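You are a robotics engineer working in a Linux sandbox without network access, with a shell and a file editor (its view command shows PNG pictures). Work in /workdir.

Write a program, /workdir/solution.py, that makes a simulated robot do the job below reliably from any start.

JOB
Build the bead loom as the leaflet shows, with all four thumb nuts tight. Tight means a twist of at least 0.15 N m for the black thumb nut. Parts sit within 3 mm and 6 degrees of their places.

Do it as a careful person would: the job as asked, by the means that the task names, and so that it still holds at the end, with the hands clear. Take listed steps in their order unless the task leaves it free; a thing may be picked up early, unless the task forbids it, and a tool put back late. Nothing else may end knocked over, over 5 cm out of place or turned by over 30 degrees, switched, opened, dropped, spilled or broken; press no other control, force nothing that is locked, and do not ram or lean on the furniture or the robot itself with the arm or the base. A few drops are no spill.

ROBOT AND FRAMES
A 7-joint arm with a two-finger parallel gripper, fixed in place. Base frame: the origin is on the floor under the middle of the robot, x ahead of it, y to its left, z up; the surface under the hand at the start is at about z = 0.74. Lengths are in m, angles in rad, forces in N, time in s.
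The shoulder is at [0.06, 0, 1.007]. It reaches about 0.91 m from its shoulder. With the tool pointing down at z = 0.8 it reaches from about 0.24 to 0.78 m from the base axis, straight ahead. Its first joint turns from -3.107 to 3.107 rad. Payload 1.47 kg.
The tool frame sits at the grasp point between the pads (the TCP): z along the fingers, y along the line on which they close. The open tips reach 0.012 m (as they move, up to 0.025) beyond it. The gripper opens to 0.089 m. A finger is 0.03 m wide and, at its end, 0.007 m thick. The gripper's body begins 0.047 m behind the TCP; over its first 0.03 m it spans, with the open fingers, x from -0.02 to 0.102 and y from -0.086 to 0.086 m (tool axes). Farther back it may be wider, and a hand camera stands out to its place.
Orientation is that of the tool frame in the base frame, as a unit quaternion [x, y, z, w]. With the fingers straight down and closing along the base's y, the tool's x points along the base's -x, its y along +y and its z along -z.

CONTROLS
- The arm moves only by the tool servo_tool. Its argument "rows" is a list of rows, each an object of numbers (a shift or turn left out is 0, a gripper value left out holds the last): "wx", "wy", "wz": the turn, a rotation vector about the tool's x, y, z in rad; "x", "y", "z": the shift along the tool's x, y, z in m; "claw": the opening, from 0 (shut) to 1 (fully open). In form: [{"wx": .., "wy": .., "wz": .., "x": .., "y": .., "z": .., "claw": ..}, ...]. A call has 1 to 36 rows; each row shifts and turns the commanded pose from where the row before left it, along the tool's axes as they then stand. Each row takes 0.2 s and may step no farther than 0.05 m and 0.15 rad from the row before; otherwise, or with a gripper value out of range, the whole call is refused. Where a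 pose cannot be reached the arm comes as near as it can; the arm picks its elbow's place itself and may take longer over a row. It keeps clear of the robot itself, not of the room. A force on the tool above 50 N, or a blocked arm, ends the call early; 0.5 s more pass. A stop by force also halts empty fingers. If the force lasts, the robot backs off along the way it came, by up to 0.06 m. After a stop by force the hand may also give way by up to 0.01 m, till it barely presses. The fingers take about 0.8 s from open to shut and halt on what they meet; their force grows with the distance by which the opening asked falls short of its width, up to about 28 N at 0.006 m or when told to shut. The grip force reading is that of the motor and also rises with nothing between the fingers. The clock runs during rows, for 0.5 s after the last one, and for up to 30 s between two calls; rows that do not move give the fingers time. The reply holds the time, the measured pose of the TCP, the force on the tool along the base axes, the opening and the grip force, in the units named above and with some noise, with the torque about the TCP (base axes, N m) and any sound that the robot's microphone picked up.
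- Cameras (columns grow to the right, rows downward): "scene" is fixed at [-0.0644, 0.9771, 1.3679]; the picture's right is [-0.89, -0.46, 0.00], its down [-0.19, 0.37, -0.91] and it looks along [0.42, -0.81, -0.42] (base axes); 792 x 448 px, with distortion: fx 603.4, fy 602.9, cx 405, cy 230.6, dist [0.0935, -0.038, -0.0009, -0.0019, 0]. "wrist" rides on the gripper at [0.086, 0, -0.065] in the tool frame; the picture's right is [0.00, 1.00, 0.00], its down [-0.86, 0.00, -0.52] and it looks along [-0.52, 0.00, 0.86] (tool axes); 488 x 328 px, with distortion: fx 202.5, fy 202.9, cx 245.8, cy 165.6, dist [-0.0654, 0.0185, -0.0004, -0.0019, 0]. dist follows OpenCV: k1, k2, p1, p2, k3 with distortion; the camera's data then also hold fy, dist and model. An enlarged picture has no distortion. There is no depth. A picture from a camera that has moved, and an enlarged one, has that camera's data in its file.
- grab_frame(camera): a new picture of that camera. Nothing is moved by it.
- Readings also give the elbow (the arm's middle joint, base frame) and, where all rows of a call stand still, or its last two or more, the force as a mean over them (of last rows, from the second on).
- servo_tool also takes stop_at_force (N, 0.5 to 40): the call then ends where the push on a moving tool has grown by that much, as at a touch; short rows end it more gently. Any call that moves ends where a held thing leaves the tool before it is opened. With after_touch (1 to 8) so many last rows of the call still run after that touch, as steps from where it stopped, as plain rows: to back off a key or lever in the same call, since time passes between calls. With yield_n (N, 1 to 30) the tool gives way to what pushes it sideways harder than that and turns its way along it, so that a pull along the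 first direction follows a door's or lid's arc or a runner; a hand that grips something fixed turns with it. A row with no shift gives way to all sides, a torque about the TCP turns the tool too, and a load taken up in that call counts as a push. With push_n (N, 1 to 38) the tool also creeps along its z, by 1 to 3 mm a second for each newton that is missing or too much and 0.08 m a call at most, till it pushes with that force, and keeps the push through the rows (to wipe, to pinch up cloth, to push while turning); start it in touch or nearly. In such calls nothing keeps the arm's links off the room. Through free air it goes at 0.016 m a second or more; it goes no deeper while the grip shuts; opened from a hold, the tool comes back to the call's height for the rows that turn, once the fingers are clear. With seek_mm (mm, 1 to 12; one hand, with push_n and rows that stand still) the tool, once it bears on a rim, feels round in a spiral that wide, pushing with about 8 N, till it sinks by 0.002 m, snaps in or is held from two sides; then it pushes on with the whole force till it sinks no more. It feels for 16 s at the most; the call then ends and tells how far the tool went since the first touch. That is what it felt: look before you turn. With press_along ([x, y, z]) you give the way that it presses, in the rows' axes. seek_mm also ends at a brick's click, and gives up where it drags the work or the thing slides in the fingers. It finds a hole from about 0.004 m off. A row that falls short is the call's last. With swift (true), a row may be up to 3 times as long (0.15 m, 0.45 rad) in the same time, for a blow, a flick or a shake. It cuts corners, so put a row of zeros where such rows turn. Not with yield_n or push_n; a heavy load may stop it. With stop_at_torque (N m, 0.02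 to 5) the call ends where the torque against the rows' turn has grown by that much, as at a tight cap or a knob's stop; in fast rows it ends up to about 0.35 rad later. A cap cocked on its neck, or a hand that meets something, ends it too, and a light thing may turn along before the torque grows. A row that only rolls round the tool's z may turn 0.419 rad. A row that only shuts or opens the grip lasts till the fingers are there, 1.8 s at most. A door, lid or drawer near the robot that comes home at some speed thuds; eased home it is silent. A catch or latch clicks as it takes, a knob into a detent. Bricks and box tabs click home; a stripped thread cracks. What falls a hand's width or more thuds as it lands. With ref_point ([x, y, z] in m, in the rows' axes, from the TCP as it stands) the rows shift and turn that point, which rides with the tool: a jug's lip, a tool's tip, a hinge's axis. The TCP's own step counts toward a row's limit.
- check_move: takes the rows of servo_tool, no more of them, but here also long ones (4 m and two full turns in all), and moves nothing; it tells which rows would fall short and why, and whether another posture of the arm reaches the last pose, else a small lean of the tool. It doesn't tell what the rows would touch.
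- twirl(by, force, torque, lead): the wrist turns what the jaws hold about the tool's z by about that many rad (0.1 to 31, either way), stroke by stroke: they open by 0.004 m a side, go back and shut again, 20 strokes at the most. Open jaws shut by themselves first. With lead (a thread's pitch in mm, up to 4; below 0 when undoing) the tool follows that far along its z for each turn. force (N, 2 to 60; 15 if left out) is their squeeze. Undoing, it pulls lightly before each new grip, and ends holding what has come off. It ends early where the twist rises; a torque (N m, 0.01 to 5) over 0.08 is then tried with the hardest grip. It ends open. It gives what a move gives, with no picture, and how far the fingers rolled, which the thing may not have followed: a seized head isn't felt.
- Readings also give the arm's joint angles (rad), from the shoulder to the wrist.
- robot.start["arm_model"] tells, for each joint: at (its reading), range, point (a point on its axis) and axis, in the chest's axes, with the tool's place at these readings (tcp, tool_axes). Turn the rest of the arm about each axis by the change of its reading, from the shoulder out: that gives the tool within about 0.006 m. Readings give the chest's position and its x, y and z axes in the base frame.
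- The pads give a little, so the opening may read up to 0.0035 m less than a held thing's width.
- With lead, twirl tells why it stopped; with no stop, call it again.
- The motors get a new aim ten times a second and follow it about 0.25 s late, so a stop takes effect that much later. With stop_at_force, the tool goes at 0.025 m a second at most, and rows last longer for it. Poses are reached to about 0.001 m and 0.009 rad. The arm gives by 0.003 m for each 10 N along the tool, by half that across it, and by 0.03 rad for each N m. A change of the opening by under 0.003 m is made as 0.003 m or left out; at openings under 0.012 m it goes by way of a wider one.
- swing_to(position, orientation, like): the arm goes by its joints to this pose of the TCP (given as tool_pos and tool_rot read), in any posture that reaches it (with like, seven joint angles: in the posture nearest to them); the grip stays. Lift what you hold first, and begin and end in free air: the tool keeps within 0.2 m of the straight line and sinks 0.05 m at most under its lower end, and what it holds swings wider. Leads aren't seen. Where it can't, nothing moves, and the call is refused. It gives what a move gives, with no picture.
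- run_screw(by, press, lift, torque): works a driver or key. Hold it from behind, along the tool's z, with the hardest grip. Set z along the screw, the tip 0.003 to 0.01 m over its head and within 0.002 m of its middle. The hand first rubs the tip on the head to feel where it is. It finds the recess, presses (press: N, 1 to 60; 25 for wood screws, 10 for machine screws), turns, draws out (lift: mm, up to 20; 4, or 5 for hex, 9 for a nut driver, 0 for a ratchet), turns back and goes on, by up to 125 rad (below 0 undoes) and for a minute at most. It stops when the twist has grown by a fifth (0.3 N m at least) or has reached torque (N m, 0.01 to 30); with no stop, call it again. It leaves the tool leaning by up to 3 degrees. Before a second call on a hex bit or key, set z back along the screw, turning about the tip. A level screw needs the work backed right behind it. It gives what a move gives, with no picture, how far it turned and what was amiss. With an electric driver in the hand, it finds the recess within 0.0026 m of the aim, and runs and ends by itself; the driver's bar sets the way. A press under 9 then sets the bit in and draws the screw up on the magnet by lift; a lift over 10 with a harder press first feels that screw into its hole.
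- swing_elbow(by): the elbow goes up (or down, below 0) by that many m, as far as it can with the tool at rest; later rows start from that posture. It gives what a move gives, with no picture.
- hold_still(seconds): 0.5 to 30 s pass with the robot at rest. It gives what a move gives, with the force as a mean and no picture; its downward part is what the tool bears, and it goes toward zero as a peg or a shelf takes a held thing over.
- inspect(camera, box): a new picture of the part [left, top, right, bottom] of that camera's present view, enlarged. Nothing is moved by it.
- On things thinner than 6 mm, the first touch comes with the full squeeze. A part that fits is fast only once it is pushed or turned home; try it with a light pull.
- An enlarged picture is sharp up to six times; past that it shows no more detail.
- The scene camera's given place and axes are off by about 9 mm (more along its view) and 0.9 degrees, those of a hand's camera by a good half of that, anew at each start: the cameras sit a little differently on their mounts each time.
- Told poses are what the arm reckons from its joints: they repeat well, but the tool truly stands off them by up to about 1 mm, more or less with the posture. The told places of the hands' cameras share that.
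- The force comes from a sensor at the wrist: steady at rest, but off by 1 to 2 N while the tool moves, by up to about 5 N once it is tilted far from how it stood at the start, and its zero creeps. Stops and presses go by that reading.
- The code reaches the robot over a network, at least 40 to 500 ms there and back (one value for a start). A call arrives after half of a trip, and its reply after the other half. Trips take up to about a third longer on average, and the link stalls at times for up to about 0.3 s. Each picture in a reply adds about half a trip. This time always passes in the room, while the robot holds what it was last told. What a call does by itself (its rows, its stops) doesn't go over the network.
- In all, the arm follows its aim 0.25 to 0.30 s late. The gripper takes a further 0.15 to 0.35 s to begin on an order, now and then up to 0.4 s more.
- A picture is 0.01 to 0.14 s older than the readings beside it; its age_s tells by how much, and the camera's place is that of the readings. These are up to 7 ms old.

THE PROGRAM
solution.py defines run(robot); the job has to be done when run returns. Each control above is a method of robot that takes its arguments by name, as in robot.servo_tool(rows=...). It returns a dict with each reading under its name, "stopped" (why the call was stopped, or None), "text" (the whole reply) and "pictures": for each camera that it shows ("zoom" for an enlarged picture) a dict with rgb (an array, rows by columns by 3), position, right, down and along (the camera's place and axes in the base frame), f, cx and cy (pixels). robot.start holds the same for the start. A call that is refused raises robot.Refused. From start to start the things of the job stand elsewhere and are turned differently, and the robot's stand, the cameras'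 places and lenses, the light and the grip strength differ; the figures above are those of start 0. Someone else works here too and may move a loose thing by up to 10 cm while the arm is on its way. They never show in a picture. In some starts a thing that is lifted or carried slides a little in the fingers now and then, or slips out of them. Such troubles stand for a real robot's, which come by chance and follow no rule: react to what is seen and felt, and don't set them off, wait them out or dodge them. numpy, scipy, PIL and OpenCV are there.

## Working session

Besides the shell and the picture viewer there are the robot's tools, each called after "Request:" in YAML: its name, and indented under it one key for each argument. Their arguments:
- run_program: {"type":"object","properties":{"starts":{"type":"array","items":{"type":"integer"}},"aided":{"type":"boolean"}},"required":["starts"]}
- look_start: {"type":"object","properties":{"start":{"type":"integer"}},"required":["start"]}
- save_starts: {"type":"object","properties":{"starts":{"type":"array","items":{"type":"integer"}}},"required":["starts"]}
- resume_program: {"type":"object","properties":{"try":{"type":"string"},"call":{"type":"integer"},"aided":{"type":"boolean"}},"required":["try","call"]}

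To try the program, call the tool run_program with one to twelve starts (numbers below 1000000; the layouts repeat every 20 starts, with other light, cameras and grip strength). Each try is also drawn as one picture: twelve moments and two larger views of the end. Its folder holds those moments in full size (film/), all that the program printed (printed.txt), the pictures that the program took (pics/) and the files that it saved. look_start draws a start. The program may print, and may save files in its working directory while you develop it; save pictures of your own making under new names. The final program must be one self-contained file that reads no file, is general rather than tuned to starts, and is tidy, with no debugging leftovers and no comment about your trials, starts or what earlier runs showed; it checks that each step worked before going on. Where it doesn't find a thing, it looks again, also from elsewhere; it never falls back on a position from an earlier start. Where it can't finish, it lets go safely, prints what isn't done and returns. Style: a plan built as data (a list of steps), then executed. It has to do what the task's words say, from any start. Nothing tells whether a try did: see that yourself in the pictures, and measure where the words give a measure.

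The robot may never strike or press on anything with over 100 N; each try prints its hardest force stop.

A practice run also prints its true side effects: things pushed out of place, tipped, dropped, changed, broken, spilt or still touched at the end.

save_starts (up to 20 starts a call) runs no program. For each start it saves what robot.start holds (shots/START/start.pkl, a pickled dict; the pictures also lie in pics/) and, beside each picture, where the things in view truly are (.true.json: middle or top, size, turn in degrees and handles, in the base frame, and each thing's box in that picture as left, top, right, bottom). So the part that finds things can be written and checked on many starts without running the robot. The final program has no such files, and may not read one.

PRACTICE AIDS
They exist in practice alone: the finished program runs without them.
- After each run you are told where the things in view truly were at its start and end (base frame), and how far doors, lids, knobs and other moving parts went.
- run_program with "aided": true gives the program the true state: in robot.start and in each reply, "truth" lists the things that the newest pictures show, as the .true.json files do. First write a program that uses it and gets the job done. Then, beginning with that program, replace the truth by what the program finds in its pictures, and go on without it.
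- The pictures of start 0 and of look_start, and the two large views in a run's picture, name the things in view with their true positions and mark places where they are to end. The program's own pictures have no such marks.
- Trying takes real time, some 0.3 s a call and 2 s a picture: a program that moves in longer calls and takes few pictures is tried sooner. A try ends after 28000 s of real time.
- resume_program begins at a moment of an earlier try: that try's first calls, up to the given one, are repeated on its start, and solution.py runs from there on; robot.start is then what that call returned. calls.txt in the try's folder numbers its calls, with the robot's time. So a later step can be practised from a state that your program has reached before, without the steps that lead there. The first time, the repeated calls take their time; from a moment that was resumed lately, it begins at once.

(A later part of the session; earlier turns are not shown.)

Request:
run_program:
  starts: [40,41,42,43,44,45,46,47,48,49,50,51]

```text
start 40: the program ran to its end; ended at 595 s after 265 calls; force stops 1, the hardest at 103 N; side effects: none; picture: runs/013_start40/film.png
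truly, at the start (base frame, m): loom bed middle [0.526, -0.124, 0.773], turned -94.0 degrees; loom post middle [0.423, 0.25, 0.767], turned -90.0 degrees; loom post middle [0.366, 0.028, 0.762], turned -35.0 degrees; warp roller middle [0.484, 0.24, 0.755], turned -180.0 degrees; red warp comb middle [0.553, 0.225, 0.776], turned 0.0 degrees; reel pin middle [0.553, 0.14, 0.774], turned -90.0 degrees; red thread reel middle [0.426, 0.136, 0.76], turned -162.0 degrees; loom post middle [0.401, -0.415, 0.767], turned 170.0 degrees; loom post middle [0.415, -0.504, 0.767], turned -178.0 degrees; warp roller middle [0.485, -0.4, 0.755], turned -180.0 degrees; red warp comb middle [0.553, -0.415, 0.776], turned 0.0 degrees; reel pin middle [0.553, -0.5, 0.774], turned -90.0 degrees; white thread reel middle [0.358, -0.263, 0.755], turned -91.0 degrees; black thumb nut middle [0.38, 0.281, 0.753], turned -104.0 degrees; black thumb nut middle [0.366, 0.168, 0.753], turned 136.0 degrees; black thumb nut middle [0.357, -0.466, 0.753], turned -163.0 degrees
truly, at the end (base frame, m): loom bed middle [0.53, -0.116, 0.773], turned -93.0 degrees; loom post middle [0.579, 0.022, 0.774], turned 85.0 degrees; loom post middle [0.499, 0.027, 0.774], turned 87.0 degrees; warp roller middle [0.539, 0.018, 0.785], turned 87.0 degrees; red warp comb middle [0.574, 0.231, 0.776], turned 1.0 degrees; reel pin middle [0.573, 0.15, 0.775], turned -100.0 degrees; red thread reel middle [0.449, 0.139, 0.76], turned -160.0 degrees; loom post middle [0.482, -0.255, 0.774], turned -93.0 degrees; loom post middle [0.562, -0.26, 0.774], turned -93.0 degrees; warp roller middle [0.523, -0.251, 0.785], turned -93.0 degrees; red warp comb middle [0.553, -0.415, 0.776], turned 0.0 degrees; reel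 pin middle [0.553, -0.5, 0.774], turned -90.0 degrees; white thread reel middle [0.358, -0.263, 0.755], turned -91.0 degrees; black thumb nut middle [0.4, 0.283, 0.753], turned -103.0 degrees; black thumb nut middle [0.499, 0.034, 0.811], turned 107.0 degrees; black thumb nut middle [0.357, -0.466, 0.753], turned -163.0 degrees
Stopped: thumb nut 1: stopped in row 4: the arm was blocked (arm near the robot's body); the commanded pose is now the measured one
Not done: thumb nut 1, thumb nut 2, thumb nut 3, thumb nut 4, comb 1, comb 2, pin 1, pin 2, red reel, white reel

start 41: the program ran to its end; ended at 566 s after 298 calls; force stops 0; side effects: none; picture: runs/013_start41/film.png
truly, at the start (base frame, m): loom bed middle [0.42, 0.319, 0.773], turned -38.0 degrees; loom post middle [0.11, 0.576, 0.767], turned -30.0 degrees; loom post middle [0.172, 0.497, 0.767], turned 135.0 degrees; warp roller middle [0.173, 0.583, 0.755], turned -135.0 degrees; red warp comb middle [0.232, 0.621, 0.776], turned 45.0 degrees; reel pin middle [0.292, 0.561, 0.774], turned -45.0 degrees; red thread reel middle [0.243, 0.511, 0.76], turned -45.0 degrees; loom post middle [0.571, 0.071, 0.767], turned -38.0 degrees; loom post middle [0.681, -0.002, 0.767], turned -107.0 degrees; warp roller middle [0.617, 0.113, 0.755], turned -128.0 degrees; red warp comb middle [0.671, 0.157, 0.776], turned 52.0 degrees; reel pin middle [0.738, 0.105, 0.774], turned -38.0 degrees; white thread reel middle [0.694, 0.066, 0.76], turned -80.0 degrees; black thumb nut middle [0.081, 0.537, 0.753], turned -165.0 degrees; black thumb nut middle [0.131, 0.456, 0.753], turned -45.0 degrees; black thumb nut middle [0.569, -0.017, 0.753], turned -8.0 degrees
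truly, at the end (base frame, m): loom bed middle [0.418, 0.319, 0.773], turned -38.0 degrees; loom post middle [0.331, 0.437, 0.774], turned 142.0 degrees; loom post middle [0.282, 0.374, 0.774], turned 142.0 degrees; warp roller middle [0.313, 0.402, 0.785], turned 143.0 degrees; red warp comb middle [0.232, 0.621, 0.776], turned 45.0 degrees; reel pin middle [0.292, 0.561, 0.774], turned -45.0 degrees; red thread reel middle [0.243, 0.511, 0.76], turned -45.0 degrees; loom post middle [0.505, 0.202, 0.774], turned -38.0 degrees; loom post middle [0.554, 0.265, 0.774], turned -38.0 degrees; warp roller middle [0.524, 0.238, 0.785], turned -38.0 degrees; red warp comb middle [0.671, 0.157, 0.776], turned 52.0 degrees; reel pin middle [0.738, 0.105, 0.774], turned -38.0 degrees; white thread reel middle [0.694, 0.066, 0.76], turned -80.0 degrees; black thumb nut middle [0.081, 0.537, 0.753], turned -165.0 degrees; black thumb nut middle [0.276, 0.378, 0.811], turned -49.0 degrees; black thumb nut middle [0.569, -0.017, 0.753], turned -8.0 degrees
Stopped: thumb nut 1: the arm fell short
Not done: thumb nut 1, thumb nut 2, thumb nut 3, thumb nut 4, comb 1, comb 2, pin 1, pin 2, red reel, white reel

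start 42: the program ran to its end; ended at 520 s after 287 calls; force stops 0; side effects: none; picture: runs/013_start42/film.png
truly, at the start (base frame, m): loom bed middle [0.53, 0.346, 0.773], turned 149.0 degrees; loom post middle [0.236, 0.58, 0.767], turned -45.0 degrees; loom post middle [0.285, 0.53, 0.767], turned 135.0 degrees; warp roller middle [0.287, 0.616, 0.755], turned -135.0 degrees; red warp comb middle [0.346, 0.654, 0.776], turned 45.0 degrees; reel pin middle [0.406, 0.593, 0.774], turned -45.0 degrees; red thread reel middle [0.356, 0.544, 0.76], turned -45.0 degrees; loom post middle [0.645, 0.12, 0.767], turned 121.0 degrees; loom post middle [0.776, 0.039, 0.767], turned -167.0 degrees; warp roller middle [0.734, 0.168, 0.755], turned -135.0 degrees; red warp comb middle [0.793, 0.206, 0.776], turned 45.0 degrees; reel pin middle [0.853, 0.147, 0.774], turned -45.0 degrees; white thread reel middle [0.804, 0.097, 0.76], turned -45.0 degrees; black thumb nut middle [0.195, 0.539, 0.753], turned -45.0 degrees; black thumb nut middle [0.244, 0.489, 0.753], turned -45.0 degrees; black thumb nut middle [0.734, 0.007, 0.753], turned 58.0 degrees
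truly, at the end (base frame, m): loom bed middle [0.523, 0.347, 0.773], turned 148.0 degrees; loom post middle [0.382, 0.389, 0.774], turned 147.0 degrees; loom post middle [0.426, 0.457, 0.774], turned 147.0 degrees; warp roller middle [0.411, 0.42, 0.785], turned 147.0 degrees; red warp comb middle [0.347, 0.655, 0.776], turned 45.0 degrees; reel pin middle [0.407, 0.594, 0.774], turned -45.0 degrees; red thread reel middle [0.357, 0.545, 0.76], turned -45.0 degrees; loom post middle [0.664, 0.305, 0.774], turned -33.0 degrees; loom post middle [0.621, 0.238, 0.774], turned -32.0 degrees; warp roller middle [0.638, 0.276, 0.785], turned -33.0 degrees; red warp comb middle [0.793, 0.206, 0.776], turned 45.0 degrees; reel pin middle [0.853, 0.147, 0.774], turned -45.0 degrees; white thread reel middle [0.804, 0.097, 0.76], turned -45.0 degrees; black thumb nut middle [0.196, 0.54, 0.753], turned -45.0 degrees; black thumb nut middle [0.245, 0.49, 0.753], turned -45.0 degrees; black thumb nut middle [0.734, 0.007, 0.753], turned 58.0 degrees
Stopped: thumb nut 1: the arm fell short
Not done: thumb nut 1, thumb nut 2, thumb nut 3, thumb nut 4, comb 1, comb 2, pin 1, pin 2, red reel, white reel

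start 43: the program ran to its end; ended at 527 s after 288 calls; force stops 0; side effects: none; picture: runs/013_start43/film.png
truly, at the start (base frame, m): loom bed middle [0.467, 0.462, 0.773], turned -42.0 degrees; loom post middle [0.158, 0.653, 0.767], turned -45.0 degrees; loom post middle [0.207, 0.603, 0.767], turned 135.0 degrees; warp roller middle [0.208, 0.689, 0.755], turned -135.0 degrees; red warp comb middle [0.267, 0.727, 0.776], turned 45.0 degrees; reel pin middle [0.327, 0.667, 0.774], turned -45.0 degrees; red thread reel middle [0.233, 0.547, 0.76], turned 11.0 degrees; loom post middle [0.6, 0.181, 0.767], turned 133.0 degrees; loom post middle [0.702, 0.128, 0.767], turned -150.0 degrees; warp roller middle [0.654, 0.231, 0.755], turned -123.0 degrees; red warp comb middle [0.704, 0.28, 0.776], turned 57.0 degrees; reel pin middle [0.775, 0.234, 0.774], turned -33.0 degrees; white thread reel middle [0.737, 0.175, 0.76], turned -33.0 degrees; black thumb nut middle [0.117, 0.612, 0.753], turned -45.0 degrees; black thumb nut middle [0.166, 0.562, 0.753], turned -45.0 degrees; black thumb nut middle [0.512, 0.204, 0.748], turned -73.0 degrees
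truly, at the end (base frame, m): loom bed middle [0.466, 0.462, 0.773], turned -42.0 degrees; loom post middle [0.389, 0.587, 0.774], turned 138.0 degrees; loom post middle [0.335, 0.528, 0.774], turned 137.0 degrees; warp roller middle [0.368, 0.553, 0.785], turned 137.0 degrees; red warp comb middle [0.267, 0.727, 0.776], turned 45.0 degrees; reel pin middle [0.327, 0.667, 0.774], turned -45.0 degrees; red thread reel middle [0.233, 0.547, 0.76], turned 11.0 degrees; loom post middle [0.543, 0.337, 0.774], turned -42.0 degrees; loom post middle [0.597, 0.396, 0.774], turned -42.0 degrees; warp roller middle [0.564, 0.37, 0.785], turned -42.0 degrees; red warp comb middle [0.704, 0.281, 0.776], turned 57.0 degrees; reel pin middle [0.775, 0.234, 0.774], turned -33.0 degrees; white thread reel middle [0.737, 0.176, 0.76], turned -33.0 degrees; black thumb nut middle [0.117, 0.612, 0.753], turned -45.0 degrees; black thumb nut middle [0.33, 0.532, 0.811], turned -55.0 degrees; black thumb nut middle [0.512, 0.204, 0.748], turned -73.0 degrees
Stopped: thumb nut 1: the arm fell short
Not done: thumb nut 1, thumb nut 2, thumb nut 3, thumb nut 4, comb 1, comb 2, pin 1, pin 2, red reel, white reel

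start 44: the program ran to its end; ended at 400 s after 164 calls; force stops 0; side effects: none; picture: runs/013_start44/film.png
truly, at the start (base frame, m): loom bed middle [0.339, 0.351, 0.773], turned -94.0 degrees; loom post middle [0.077, 0.589, 0.767], turned -44.0 degrees; loom post middle [0.166, 0.642, 0.767], turned -27.0 degrees; warp roller middle [0.127, 0.626, 0.755], turned -134.0 degrees; red warp comb middle [0.185, 0.665, 0.776], turned 46.0 degrees; reel pin middle [0.247, 0.606, 0.774], turned -44.0 degrees; red thread reel middle [0.173, 0.514, 0.76], turned 133.0 degrees; loom post middle [0.547, 0.095, 0.767], turned -161.0 degrees; loom post middle [0.452, 0.118, 0.762], turned 64.0 degrees; warp roller middle [0.59, 0.158, 0.755], turned -131.0 degrees; red warp comb middle [0.647, 0.2, 0.776], turned 49.0 degrees; reel pin middle [0.711, 0.145, 0.774], turned -41.0 degrees; white thread reel middle [0.497, 0.057, 0.76], turned 178.0 degrees; black thumb nut middle [0.024, 0.56, 0.753], turned -65.0 degrees; black thumb nut middle [0.097, 0.495, 0.753], turned 71.0 degrees; black thumb nut middle [0.634, 0.027, 0.753], turned -84.0 degrees
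truly, at the end (base frame, m): loom bed middle [0.338, 0.351, 0.773], turned -94.0 degrees; loom post middle [0.388, 0.489, 0.774], turned 85.0 degrees; loom post middle [0.308, 0.494, 0.774], turned 86.0 degrees; warp roller middle [0.127, 0.626, 0.755], turned -134.0 degrees; red warp comb middle [0.185, 0.665, 0.776], turned 46.0 degrees; reel pin middle [0.247, 0.606, 0.774], turned -44.0 degrees; red thread reel middle [0.173, 0.514, 0.76], turned 133.0 degrees; loom post middle [0.368, 0.208, 0.774], turned -94.0 degrees; loom post middle [0.288, 0.214, 0.774], turned -94.0 degrees; warp roller middle [0.591, 0.158, 0.755], turned -131.0 degrees; red warp comb middle [0.647, 0.2, 0.776], turned 49.0 degrees; reel pin middle [0.711, 0.144, 0.774], turned -41.0 degrees; white thread reel middle [0.497, 0.056, 0.76], turned 179.0 degrees; black thumb nut middle [0.024, 0.56, 0.753], turned -65.0 degrees; black thumb nut middle [0.097, 0.495, 0.753], turned 71.0 degrees; black thumb nut middle [0.635, 0.027, 0.753], turned -84.0 degrees
Stopped: roller 1: the arm fell short
Not done: roller 1, roller 2, thumb nut 1, thumb nut 2, thumb nut 3, thumb nut 4, comb 1, comb 2, pin 1, pin 2, red reel, white reel

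start 45: the program ran to its end; ended at 538 s after 289 calls; force stops 0; side effects: none; picture: runs/013_start45/film.png
truly, at the start (base frame, m): loom bed middle [0.548, 0.283, 0.773], turned -58.0 degrees; loom post middle [0.43, 0.47, 0.762], turned 71.0 degrees; loom post middle [0.278, 0.462, 0.767], turned 135.0 degrees; warp roller middle [0.279, 0.548, 0.755], turned -135.0 degrees; red warp comb middle [0.338, 0.585, 0.776], turned 45.0 degrees; reel pin middle [0.398, 0.525, 0.774], turned -45.0 degrees; red thread reel middle [0.286, 0.395, 0.76], turned 127.0 degrees; loom post middle [0.648, 0.049, 0.767], turned 42.0 degrees; loom post middle [0.732, -0.016, 0.767], turned 141.0 degrees; warp roller middle [0.724, 0.07, 0.755], turned -129.0 degrees; red warp comb middle [0.778, 0.114, 0.776], turned 51.0 degrees; reel pin middle [0.845, 0.061, 0.774], turned -39.0 degrees; white thread reel middle [0.801, 0.006, 0.76], turned -39.0 degrees; black thumb nut middle [0.223, 0.487, 0.753], turned 0.0 degrees; black thumb nut middle [0.237, 0.421, 0.753], turned -45.0 degrees; black thumb nut middle [0.641, -0.017, 0.753], turned -39.0 degrees
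truly, at the end (base frame, m): loom bed middle [0.543, 0.283, 0.773], turned -57.0 degrees; loom post middle [0.434, 0.38, 0.774], turned 123.0 degrees; loom post middle [0.501, 0.423, 0.774], turned 123.0 degrees; warp roller middle [0.472, 0.397, 0.785], turned 122.0 degrees; red warp comb middle [0.338, 0.585, 0.776], turned 45.0 degrees; reel pin middle [0.398, 0.525, 0.774], turned -45.0 degrees; red thread reel middle [0.286, 0.395, 0.76], turned 127.0 degrees; loom post middle [0.586, 0.142, 0.774], turned -57.0 degrees; loom post middle [0.653, 0.185, 0.774], turned -57.0 degrees; warp roller middle [0.616, 0.169, 0.785], turned -57.0 degrees; red warp comb middle [0.778, 0.114, 0.776], turned 51.0 degrees; reel pin middle [0.845, 0.061, 0.774], turned -39.0 degrees; white thread reel middle [0.801, 0.006, 0.76], turned -39.0 degrees; black thumb nut middle [0.223, 0.487, 0.753], turned 0.0 degrees; black thumb nut middle [0.43, 0.386, 0.811], turned -66.0 degrees; black thumb nut middle [0.641, -0.017, 0.753], turned -39.0 degrees
Stopped: thumb nut 1: the arm fell short
Not done: thumb nut 1, thumb nut 2, thumb nut 3, thumb nut 4, comb 1, comb 2, pin 1, pin 2, red reel, white reel

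start 46: the program ran to its end; ended at 641 s after 325 calls; force stops 0; side effects: none; picture: runs/013_start46/film.png
truly, at the start (base frame, m): loom bed middle [0.385, 0.304, 0.773], turned 96.0 degrees; loom post middle [0.12, 0.55, 0.767], turned -48.0 degrees; loom post middle [0.167, 0.498, 0.767], turned 132.0 degrees; warp roller middle [0.173, 0.583, 0.755], turned -138.0 degrees; red warp comb middle [0.234, 0.618, 0.776], turned 42.0 degrees; reel pin middle [0.291, 0.554, 0.774], turned -48.0 degrees; red thread reel middle [0.238, 0.508, 0.76], turned -48.0 degrees; loom post middle [0.562, 0.098, 0.767], turned 134.0 degrees; loom post middle [0.612, 0.039, 0.767], turned 122.0 degrees; warp roller middle [0.632, 0.122, 0.755], turned -148.0 degrees; red warp comb middle [0.699, 0.146, 0.776], turned 32.0 degrees; reel pin middle [0.744, 0.074, 0.774], turned -58.0 degrees; white thread reel middle [0.664, 0.039, 0.76], turned -40.0 degrees; black thumb nut middle [0.077, 0.512, 0.753], turned -48.0 degrees; black thumb nut middle [0.124, 0.459, 0.753], turned -48.0 degrees; black thumb nut middle [0.535, 0.041, 0.753], turned 13.0 degrees
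truly, at the end (base frame, m): loom bed middle [0.375, 0.311, 0.773], turned 94.0 degrees; loom post middle [0.326, 0.45, 0.774], turned 93.0 degrees; loom post middle [0.406, 0.454, 0.774], turned 94.0 degrees; warp roller middle [0.368, 0.445, 0.785], turned 93.0 degrees; red warp comb middle [0.234, 0.618, 0.776], turned 42.0 degrees; reel pin middle [0.291, 0.554, 0.774], turned -48.0 degrees; red thread reel middle [0.238, 0.508, 0.76], turned -48.0 degrees; loom post middle [0.424, 0.173, 0.774], turned -86.0 degrees; loom post middle [0.343, 0.168, 0.774], turned -87.0 degrees; warp roller middle [0.383, 0.177, 0.785], turned -87.0 degrees; red warp comb middle [0.699, 0.146, 0.776], turned 32.0 degrees; reel pin middle [0.744, 0.074, 0.774], turned -58.0 degrees; white thread reel middle [0.664, 0.039, 0.76], turned -40.0 degrees; black thumb nut middle [0.077, 0.512, 0.753], turned -48.0 degrees; black thumb nut middle [0.124, 0.459, 0.753], turned -48.0 degrees; black thumb nut middle [0.424, 0.166, 0.811], turned 16.0 degrees
Stopped: thumb nut 1: the arm fell short
Not done: thumb nut 1, thumb nut 2, thumb nut 3, thumb nut 4, comb 1, comb 2, pin 1, pin 2, red reel, white reel

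start 47: the program ran to its end; ended at 603 s after 307 calls; force stops 0; side effects: none; picture: runs/013_start47/film.png
truly, at the start (base frame, m): loom bed middle [0.475, 0.21, 0.773], turned -145.0 degrees; loom post middle [0.215, 0.462, 0.767], turned 56.0 degrees; loom post middle [0.243, 0.426, 0.767], turned 135.0 degrees; warp roller middle [0.244, 0.512, 0.755], turned -135.0 degrees; red warp comb middle [0.303, 0.55, 0.776], turned 45.0 degrees; reel pin middle [0.363, 0.49, 0.774], turned -45.0 degrees; red thread reel middle [0.387, 0.41, 0.755], turned 133.0 degrees; loom post middle [0.569, 0.054, 0.762], turned -138.0 degrees; loom post middle [0.768, -0.02, 0.767], turned -124.0 degrees; warp roller middle [0.689, 0.037, 0.755], turned -136.0 degrees; red warp comb middle [0.748, 0.075, 0.776], turned 44.0 degrees; reel pin middle [0.808, 0.014, 0.774], turned -46.0 degrees; white thread reel middle [0.694, -0.116, 0.76], turned 33.0 degrees; black thumb nut middle [0.16, 0.472, 0.753], turned -47.0 degrees; black thumb nut middle [0.202, 0.385, 0.753], turned -45.0 degrees; black thumb nut middle [0.596, -0.039, 0.753], turned -46.0 degrees
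truly, at the end (base frame, m): loom bed middle [0.475, 0.212, 0.773], turned -144.0 degrees; loom post middle [0.385, 0.096, 0.774], turned -144.0 degrees; loom post middle [0.338, 0.161, 0.774], turned -144.0 degrees; warp roller middle [0.368, 0.132, 0.785], turned 36.0 degrees; red warp comb middle [0.303, 0.55, 0.776], turned 45.0 degrees; reel pin middle [0.363, 0.49, 0.774], turned -45.0 degrees; red thread reel middle [0.387, 0.41, 0.755], turned 133.0 degrees; loom post middle [0.566, 0.328, 0.774], turned 36.0 degrees; loom post middle [0.612, 0.263, 0.774], turned 36.0 degrees; warp roller middle [0.584, 0.291, 0.785], turned -144.0 degrees; red warp comb middle [0.748, 0.075, 0.776], turned 44.0 degrees; reel pin middle [0.808, 0.014, 0.774], turned -46.0 degrees; white thread reel middle [0.694, -0.116, 0.76], turned 33.0 degrees; black thumb nut middle [0.16, 0.472, 0.753], turned -47.0 degrees; black thumb nut middle [0.202, 0.385, 0.753], turned -45.0 degrees; black thumb nut middle [0.571, 0.332, 0.811], turned -9.0 degrees
Stopped: thumb nut 1: the arm fell short
Not done: thumb nut 1, thumb nut 2, thumb nut 3, thumb nut 4, comb 1, comb 2, pin 1, pin 2, red reel, white reel

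start 48: the program ran to its end; ended at 1007 s after 394 calls; force stops 0; side effects: none; picture: runs/013_start48/film.png
truly, at the start (base frame, m): loom bed middle [0.498, 0.255, 0.773], turned -118.0 degrees; loom post middle [0.182, 0.541, 0.767], turned -84.0 degrees; loom post middle [0.233, 0.513, 0.767], turned 132.0 degrees; warp roller middle [0.238, 0.599, 0.755], turned -138.0 degrees; red warp comb middle [0.298, 0.634, 0.776], turned 42.0 degrees; reel pin middle [0.356, 0.572, 0.774], turned -48.0 degrees; red thread reel middle [0.363, 0.374, 0.755], turned 143.0 degrees; loom post middle [0.671, 0.213, 0.762], turned -131.0 degrees; loom post middle [0.605, 0.027, 0.767], turned -59.0 degrees; warp roller middle [0.693, 0.108, 0.755], turned -137.0 degrees; red warp comb middle [0.753, 0.144, 0.776], turned 43.0 degrees; reel pin middle [0.811, 0.082, 0.774], turned -47.0 degrees; white thread reel middle [0.789, 0.045, 0.76], turned -134.0 degrees; black thumb nut middle [0.419, 0.504, 0.748], turned -168.0 degrees; black thumb nut middle [0.19, 0.474, 0.753], turned -48.0 degrees; black thumb nut middle [0.699, -0.053, 0.753], turned 55.0 degrees
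truly, at the end (base frame, m): loom bed middle [0.486, 0.236, 0.773], turned -120.0 degrees; loom post middle [0.45, 0.093, 0.774], turned -120.0 degrees; loom post middle [0.38, 0.133, 0.774], turned -121.0 degrees; warp roller middle [0.418, 0.12, 0.785], turned 60.0 degrees; red warp comb middle [0.298, 0.634, 0.776], turned 42.0 degrees; reel pin middle [0.356, 0.572, 0.774], turned -48.0 degrees; red thread reel middle [0.363, 0.374, 0.755], turned 143.0 degrees; loom post middle [0.521, 0.377, 0.774], turned 60.0 degrees; loom post middle [0.591, 0.337, 0.774], turned 60.0 degrees; warp roller middle [0.553, 0.35, 0.785], turned -120.0 degrees; red warp comb middle [0.753, 0.144, 0.776], turned 43.0 degrees; reel pin middle [0.811, 0.082, 0.774], turned -47.0 degrees; white thread reel middle [0.789, 0.045, 0.76], turned -134.0 degrees; black thumb nut middle [0.525, 0.384, 0.811], turned -167.0 degrees; black thumb nut middle [0.19, 0.474, 0.753], turned -48.0 degrees; black thumb nut middle [0.699, -0.053, 0.753], turned 55.0 degrees
Stopped: thumb nut 1: the arm fell short
Not done: thumb nut 1, thumb nut 2, thumb nut 3, thumb nut 4, comb 1, comb 2, pin 1, pin 2, red reel, white reel

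start 49: the program ran to its end; ended at 509 s after 285 calls; force stops 0; side effects: none; picture: runs/013_start49/film.png
truly, at the start (base frame, m): loom bed middle [0.452, 0.39, 0.773], turned -45.0 degrees; loom post middle [0.172, 0.639, 0.767], turned -139.0 degrees; loom post middle [0.243, 0.568, 0.767], turned 135.0 degrees; warp roller middle [0.244, 0.654, 0.755], turned -135.0 degrees; red warp comb middle [0.303, 0.692, 0.776], turned 45.0 degrees; reel pin middle [0.363, 0.631, 0.774], turned -45.0 degrees; red thread reel middle [0.299, 0.576, 0.76], turned 148.0 degrees; loom post middle [0.574, 0.202, 0.762], turned 167.0 degrees; loom post middle [0.692, 0.018, 0.767], turned 163.0 degrees; warp roller middle [0.704, 0.176, 0.755], turned -136.0 degrees; red warp comb middle [0.764, 0.212, 0.776], turned 44.0 degrees; reel pin middle [0.823, 0.151, 0.774], turned -46.0 degrees; white thread reel middle [0.744, 0.058, 0.76], turned -78.0 degrees; black thumb nut middle [0.152, 0.576, 0.753], turned -45.0 degrees; black thumb nut middle [0.237, 0.486, 0.753], turned 128.0 degrees; black thumb nut middle [0.491, 0.194, 0.748], turned 5.0 degrees
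truly, at the end (base frame, m): loom bed middle [0.453, 0.39, 0.773], turned -45.0 degrees; loom post middle [0.382, 0.518, 0.774], turned 135.0 degrees; loom post middle [0.325, 0.462, 0.774], turned 135.0 degrees; warp roller middle [0.359, 0.484, 0.785], turned 135.0 degrees; red warp comb middle [0.303, 0.692, 0.776], turned 45.0 degrees; reel pin middle [0.363, 0.632, 0.774], turned -45.0 degrees; red thread reel middle [0.299, 0.576, 0.76], turned 148.0 degrees; loom post middle [0.524, 0.262, 0.774], turned -45.0 degrees; loom post middle [0.581, 0.318, 0.774], turned -45.0 degrees; warp roller middle [0.548, 0.296, 0.785], turned -45.0 degrees; red warp comb middle [0.764, 0.212, 0.776], turned 44.0 degrees; reel pin middle [0.823, 0.151, 0.774], turned -46.0 degrees; white thread reel middle [0.744, 0.058, 0.76], turned -78.0 degrees; black thumb nut middle [0.152, 0.577, 0.753], turned -45.0 degrees; black thumb nut middle [0.32, 0.466, 0.811], turned 51.0 degrees; black thumb nut middle [0.491, 0.194, 0.748], turned 5.0 degrees
Stopped: thumb nut 1: the arm fell short
Not done: thumb nut 1, thumb nut 2, thumb nut 3, thumb nut 4, comb 1, comb 2, pin 1, pin 2, red reel, white reel

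start 50: the program ran to its end; ended at 545 s after 290 calls; force stops 0; side effects: none; picture: runs/013_start50/film.png
truly, at the start (base frame, m): loom bed middle [0.504, -0.107, 0.773], turned 96.0 degrees; loom post middle [0.429, 0.259, 0.767], turned 92.0 degrees; loom post middle [0.418, 0.17, 0.767], turned 91.0 degrees; warp roller middle [0.478, 0.231, 0.755], turned -179.0 degrees; red warp comb middle [0.547, 0.217, 0.776], turned 1.0 degrees; reel pin middle [0.548, 0.132, 0.774], turned -89.0 degrees; red thread reel middle [0.484, 0.109, 0.76], turned 120.0 degrees; loom post middle [0.425, -0.399, 0.767], turned -97.0 degrees; loom post middle [0.364, -0.282, 0.762], turned -23.0 degrees; warp roller middle [0.484, -0.417, 0.755], turned 173.0 degrees; red warp comb middle [0.551, -0.44, 0.776], turned -7.0 degrees; reel pin middle [0.54, -0.524, 0.774], turned -97.0 degrees; white thread reel middle [0.42, -0.461, 0.76], turned -5.0 degrees; black thumb nut middle [0.38, 0.266, 0.753], turned 133.0 degrees; black thumb nut middle [0.375, 0.19, 0.753], turned 164.0 degrees; black thumb nut middle [0.354, -0.361, 0.753], turned -65.0 degrees
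truly, at the end (base frame, m): loom bed middle [0.502, -0.112, 0.773], turned 96.0 degrees; loom post middle [0.447, 0.025, 0.774], turned 96.0 degrees; loom post middle [0.527, 0.032, 0.774], turned 96.0 degrees; warp roller middle [0.488, 0.022, 0.785], turned 96.0 degrees; red warp comb middle [0.548, 0.217, 0.776], turned 1.0 degrees; reel pin middle [0.549, 0.132, 0.774], turned -89.0 degrees; red thread reel middle [0.485, 0.109, 0.76], turned 120.0 degrees; loom post middle [0.477, -0.256, 0.774], turned -84.0 degrees; loom post middle [0.556, -0.248, 0.774], turned -84.0 degrees; warp roller middle [0.517, -0.245, 0.785], turned -84.0 degrees; red warp comb middle [0.551, -0.44, 0.776], turned -7.0 degrees; reel pin middle [0.54, -0.525, 0.774], turned -97.0 degrees; white thread reel middle [0.42, -0.461, 0.76], turned -5.0 degrees; black thumb nut middle [0.38, 0.266, 0.753], turned 133.0 degrees; black thumb nut middle [0.375, 0.19, 0.753], turned 164.0 degrees; black thumb nut middle [0.557, -0.255, 0.811], turned -46.0 degrees
Stopped: thumb nut 1: the arm fell short
Not done: thumb nut 1, thumb nut 2, thumb nut 3, thumb nut 4, comb 1, comb 2, pin 1, pin 2, red reel, white reel

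start 51: the program ran to its end; ended at 418 s after 218 calls; force stops 0; side effects: none; picture: runs/013_start51/film.png
truly, at the start (base frame, m): loom bed middle [0.494, -0.113, 0.773], turned -91.0 degrees; loom post middle [0.363, 0.159, 0.767], turned 177.0 degrees; loom post middle [0.526, 0.203, 0.767], turned 94.0 degrees; warp roller middle [0.486, 0.256, 0.755], turned 178.0 degrees; red warp comb middle [0.554, 0.239, 0.776], turned -2.0 degrees; reel pin middle [0.551, 0.154, 0.774], turned -92.0 degrees; red thread reel middle [0.376, -0.002, 0.755], turned -44.0 degrees; loom post middle [0.39, -0.417, 0.767], turned 124.0 degrees; loom post middle [0.349, -0.266, 0.762], turned 169.0 degrees; warp roller middle [0.485, -0.415, 0.755], turned -175.0 degrees; red warp comb middle [0.555, -0.424, 0.776], turned 5.0 degrees; reel pin middle [0.562, -0.509, 0.774], turned -85.0 degrees; white thread reel middle [0.438, -0.507, 0.76], turned 85.0 degrees; black thumb nut middle [0.367, 0.27, 0.753], turned -92.0 degrees; black thumb nut middle [0.365, 0.2, 0.753], turned -92.0 degrees; black thumb nut middle [0.343, -0.317, 0.748], turned -148.0 degrees
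truly, at the end (base frame, m): loom bed middle [0.496, -0.11, 0.773], turned -92.0 degrees; loom post middle [0.462, 0.033, 0.774], turned 88.0 degrees; loom post middle [0.542, 0.03, 0.774], turned 87.0 degrees; warp roller middle [0.502, 0.025, 0.785], turned 88.0 degrees; red warp comb middle [0.555, 0.238, 0.776], turned -2.0 degrees; reel pin middle [0.552, 0.153, 0.774], turned -92.0 degrees; red thread reel middle [0.376, -0.002, 0.755], turned -44.0 degrees; loom post middle [0.53, -0.253, 0.774], turned -93.0 degrees; loom post middle [0.451, -0.249, 0.774], turned -92.0 degrees; red warp comb middle [0.555, -0.424, 0.776], turned 5.0 degrees; reel pin middle [0.563, -0.509, 0.774], turned -85.0 degrees; black thumb nut middle [0.368, 0.27, 0.753], turned -92.0 degrees; black thumb nut middle [0.462, 0.04, 0.811], turned -115.0 degrees; black thumb nut middle [0.343, -0.317, 0.748], turned -148.0 degrees; black thumb nut middle [0.387, -0.495, 0.753], turned -4.0 degrees; green felt tray middle [0.464, 0.217, 0.748], turned -92.0 degrees
Stopped: thumb nut 1: the arm fell short
Not done: thumb nut 1, thumb nut 2, thumb nut 3, thumb nut 4, comb 1, comb 2, pin 1, pin 2, red reel, white reel
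```

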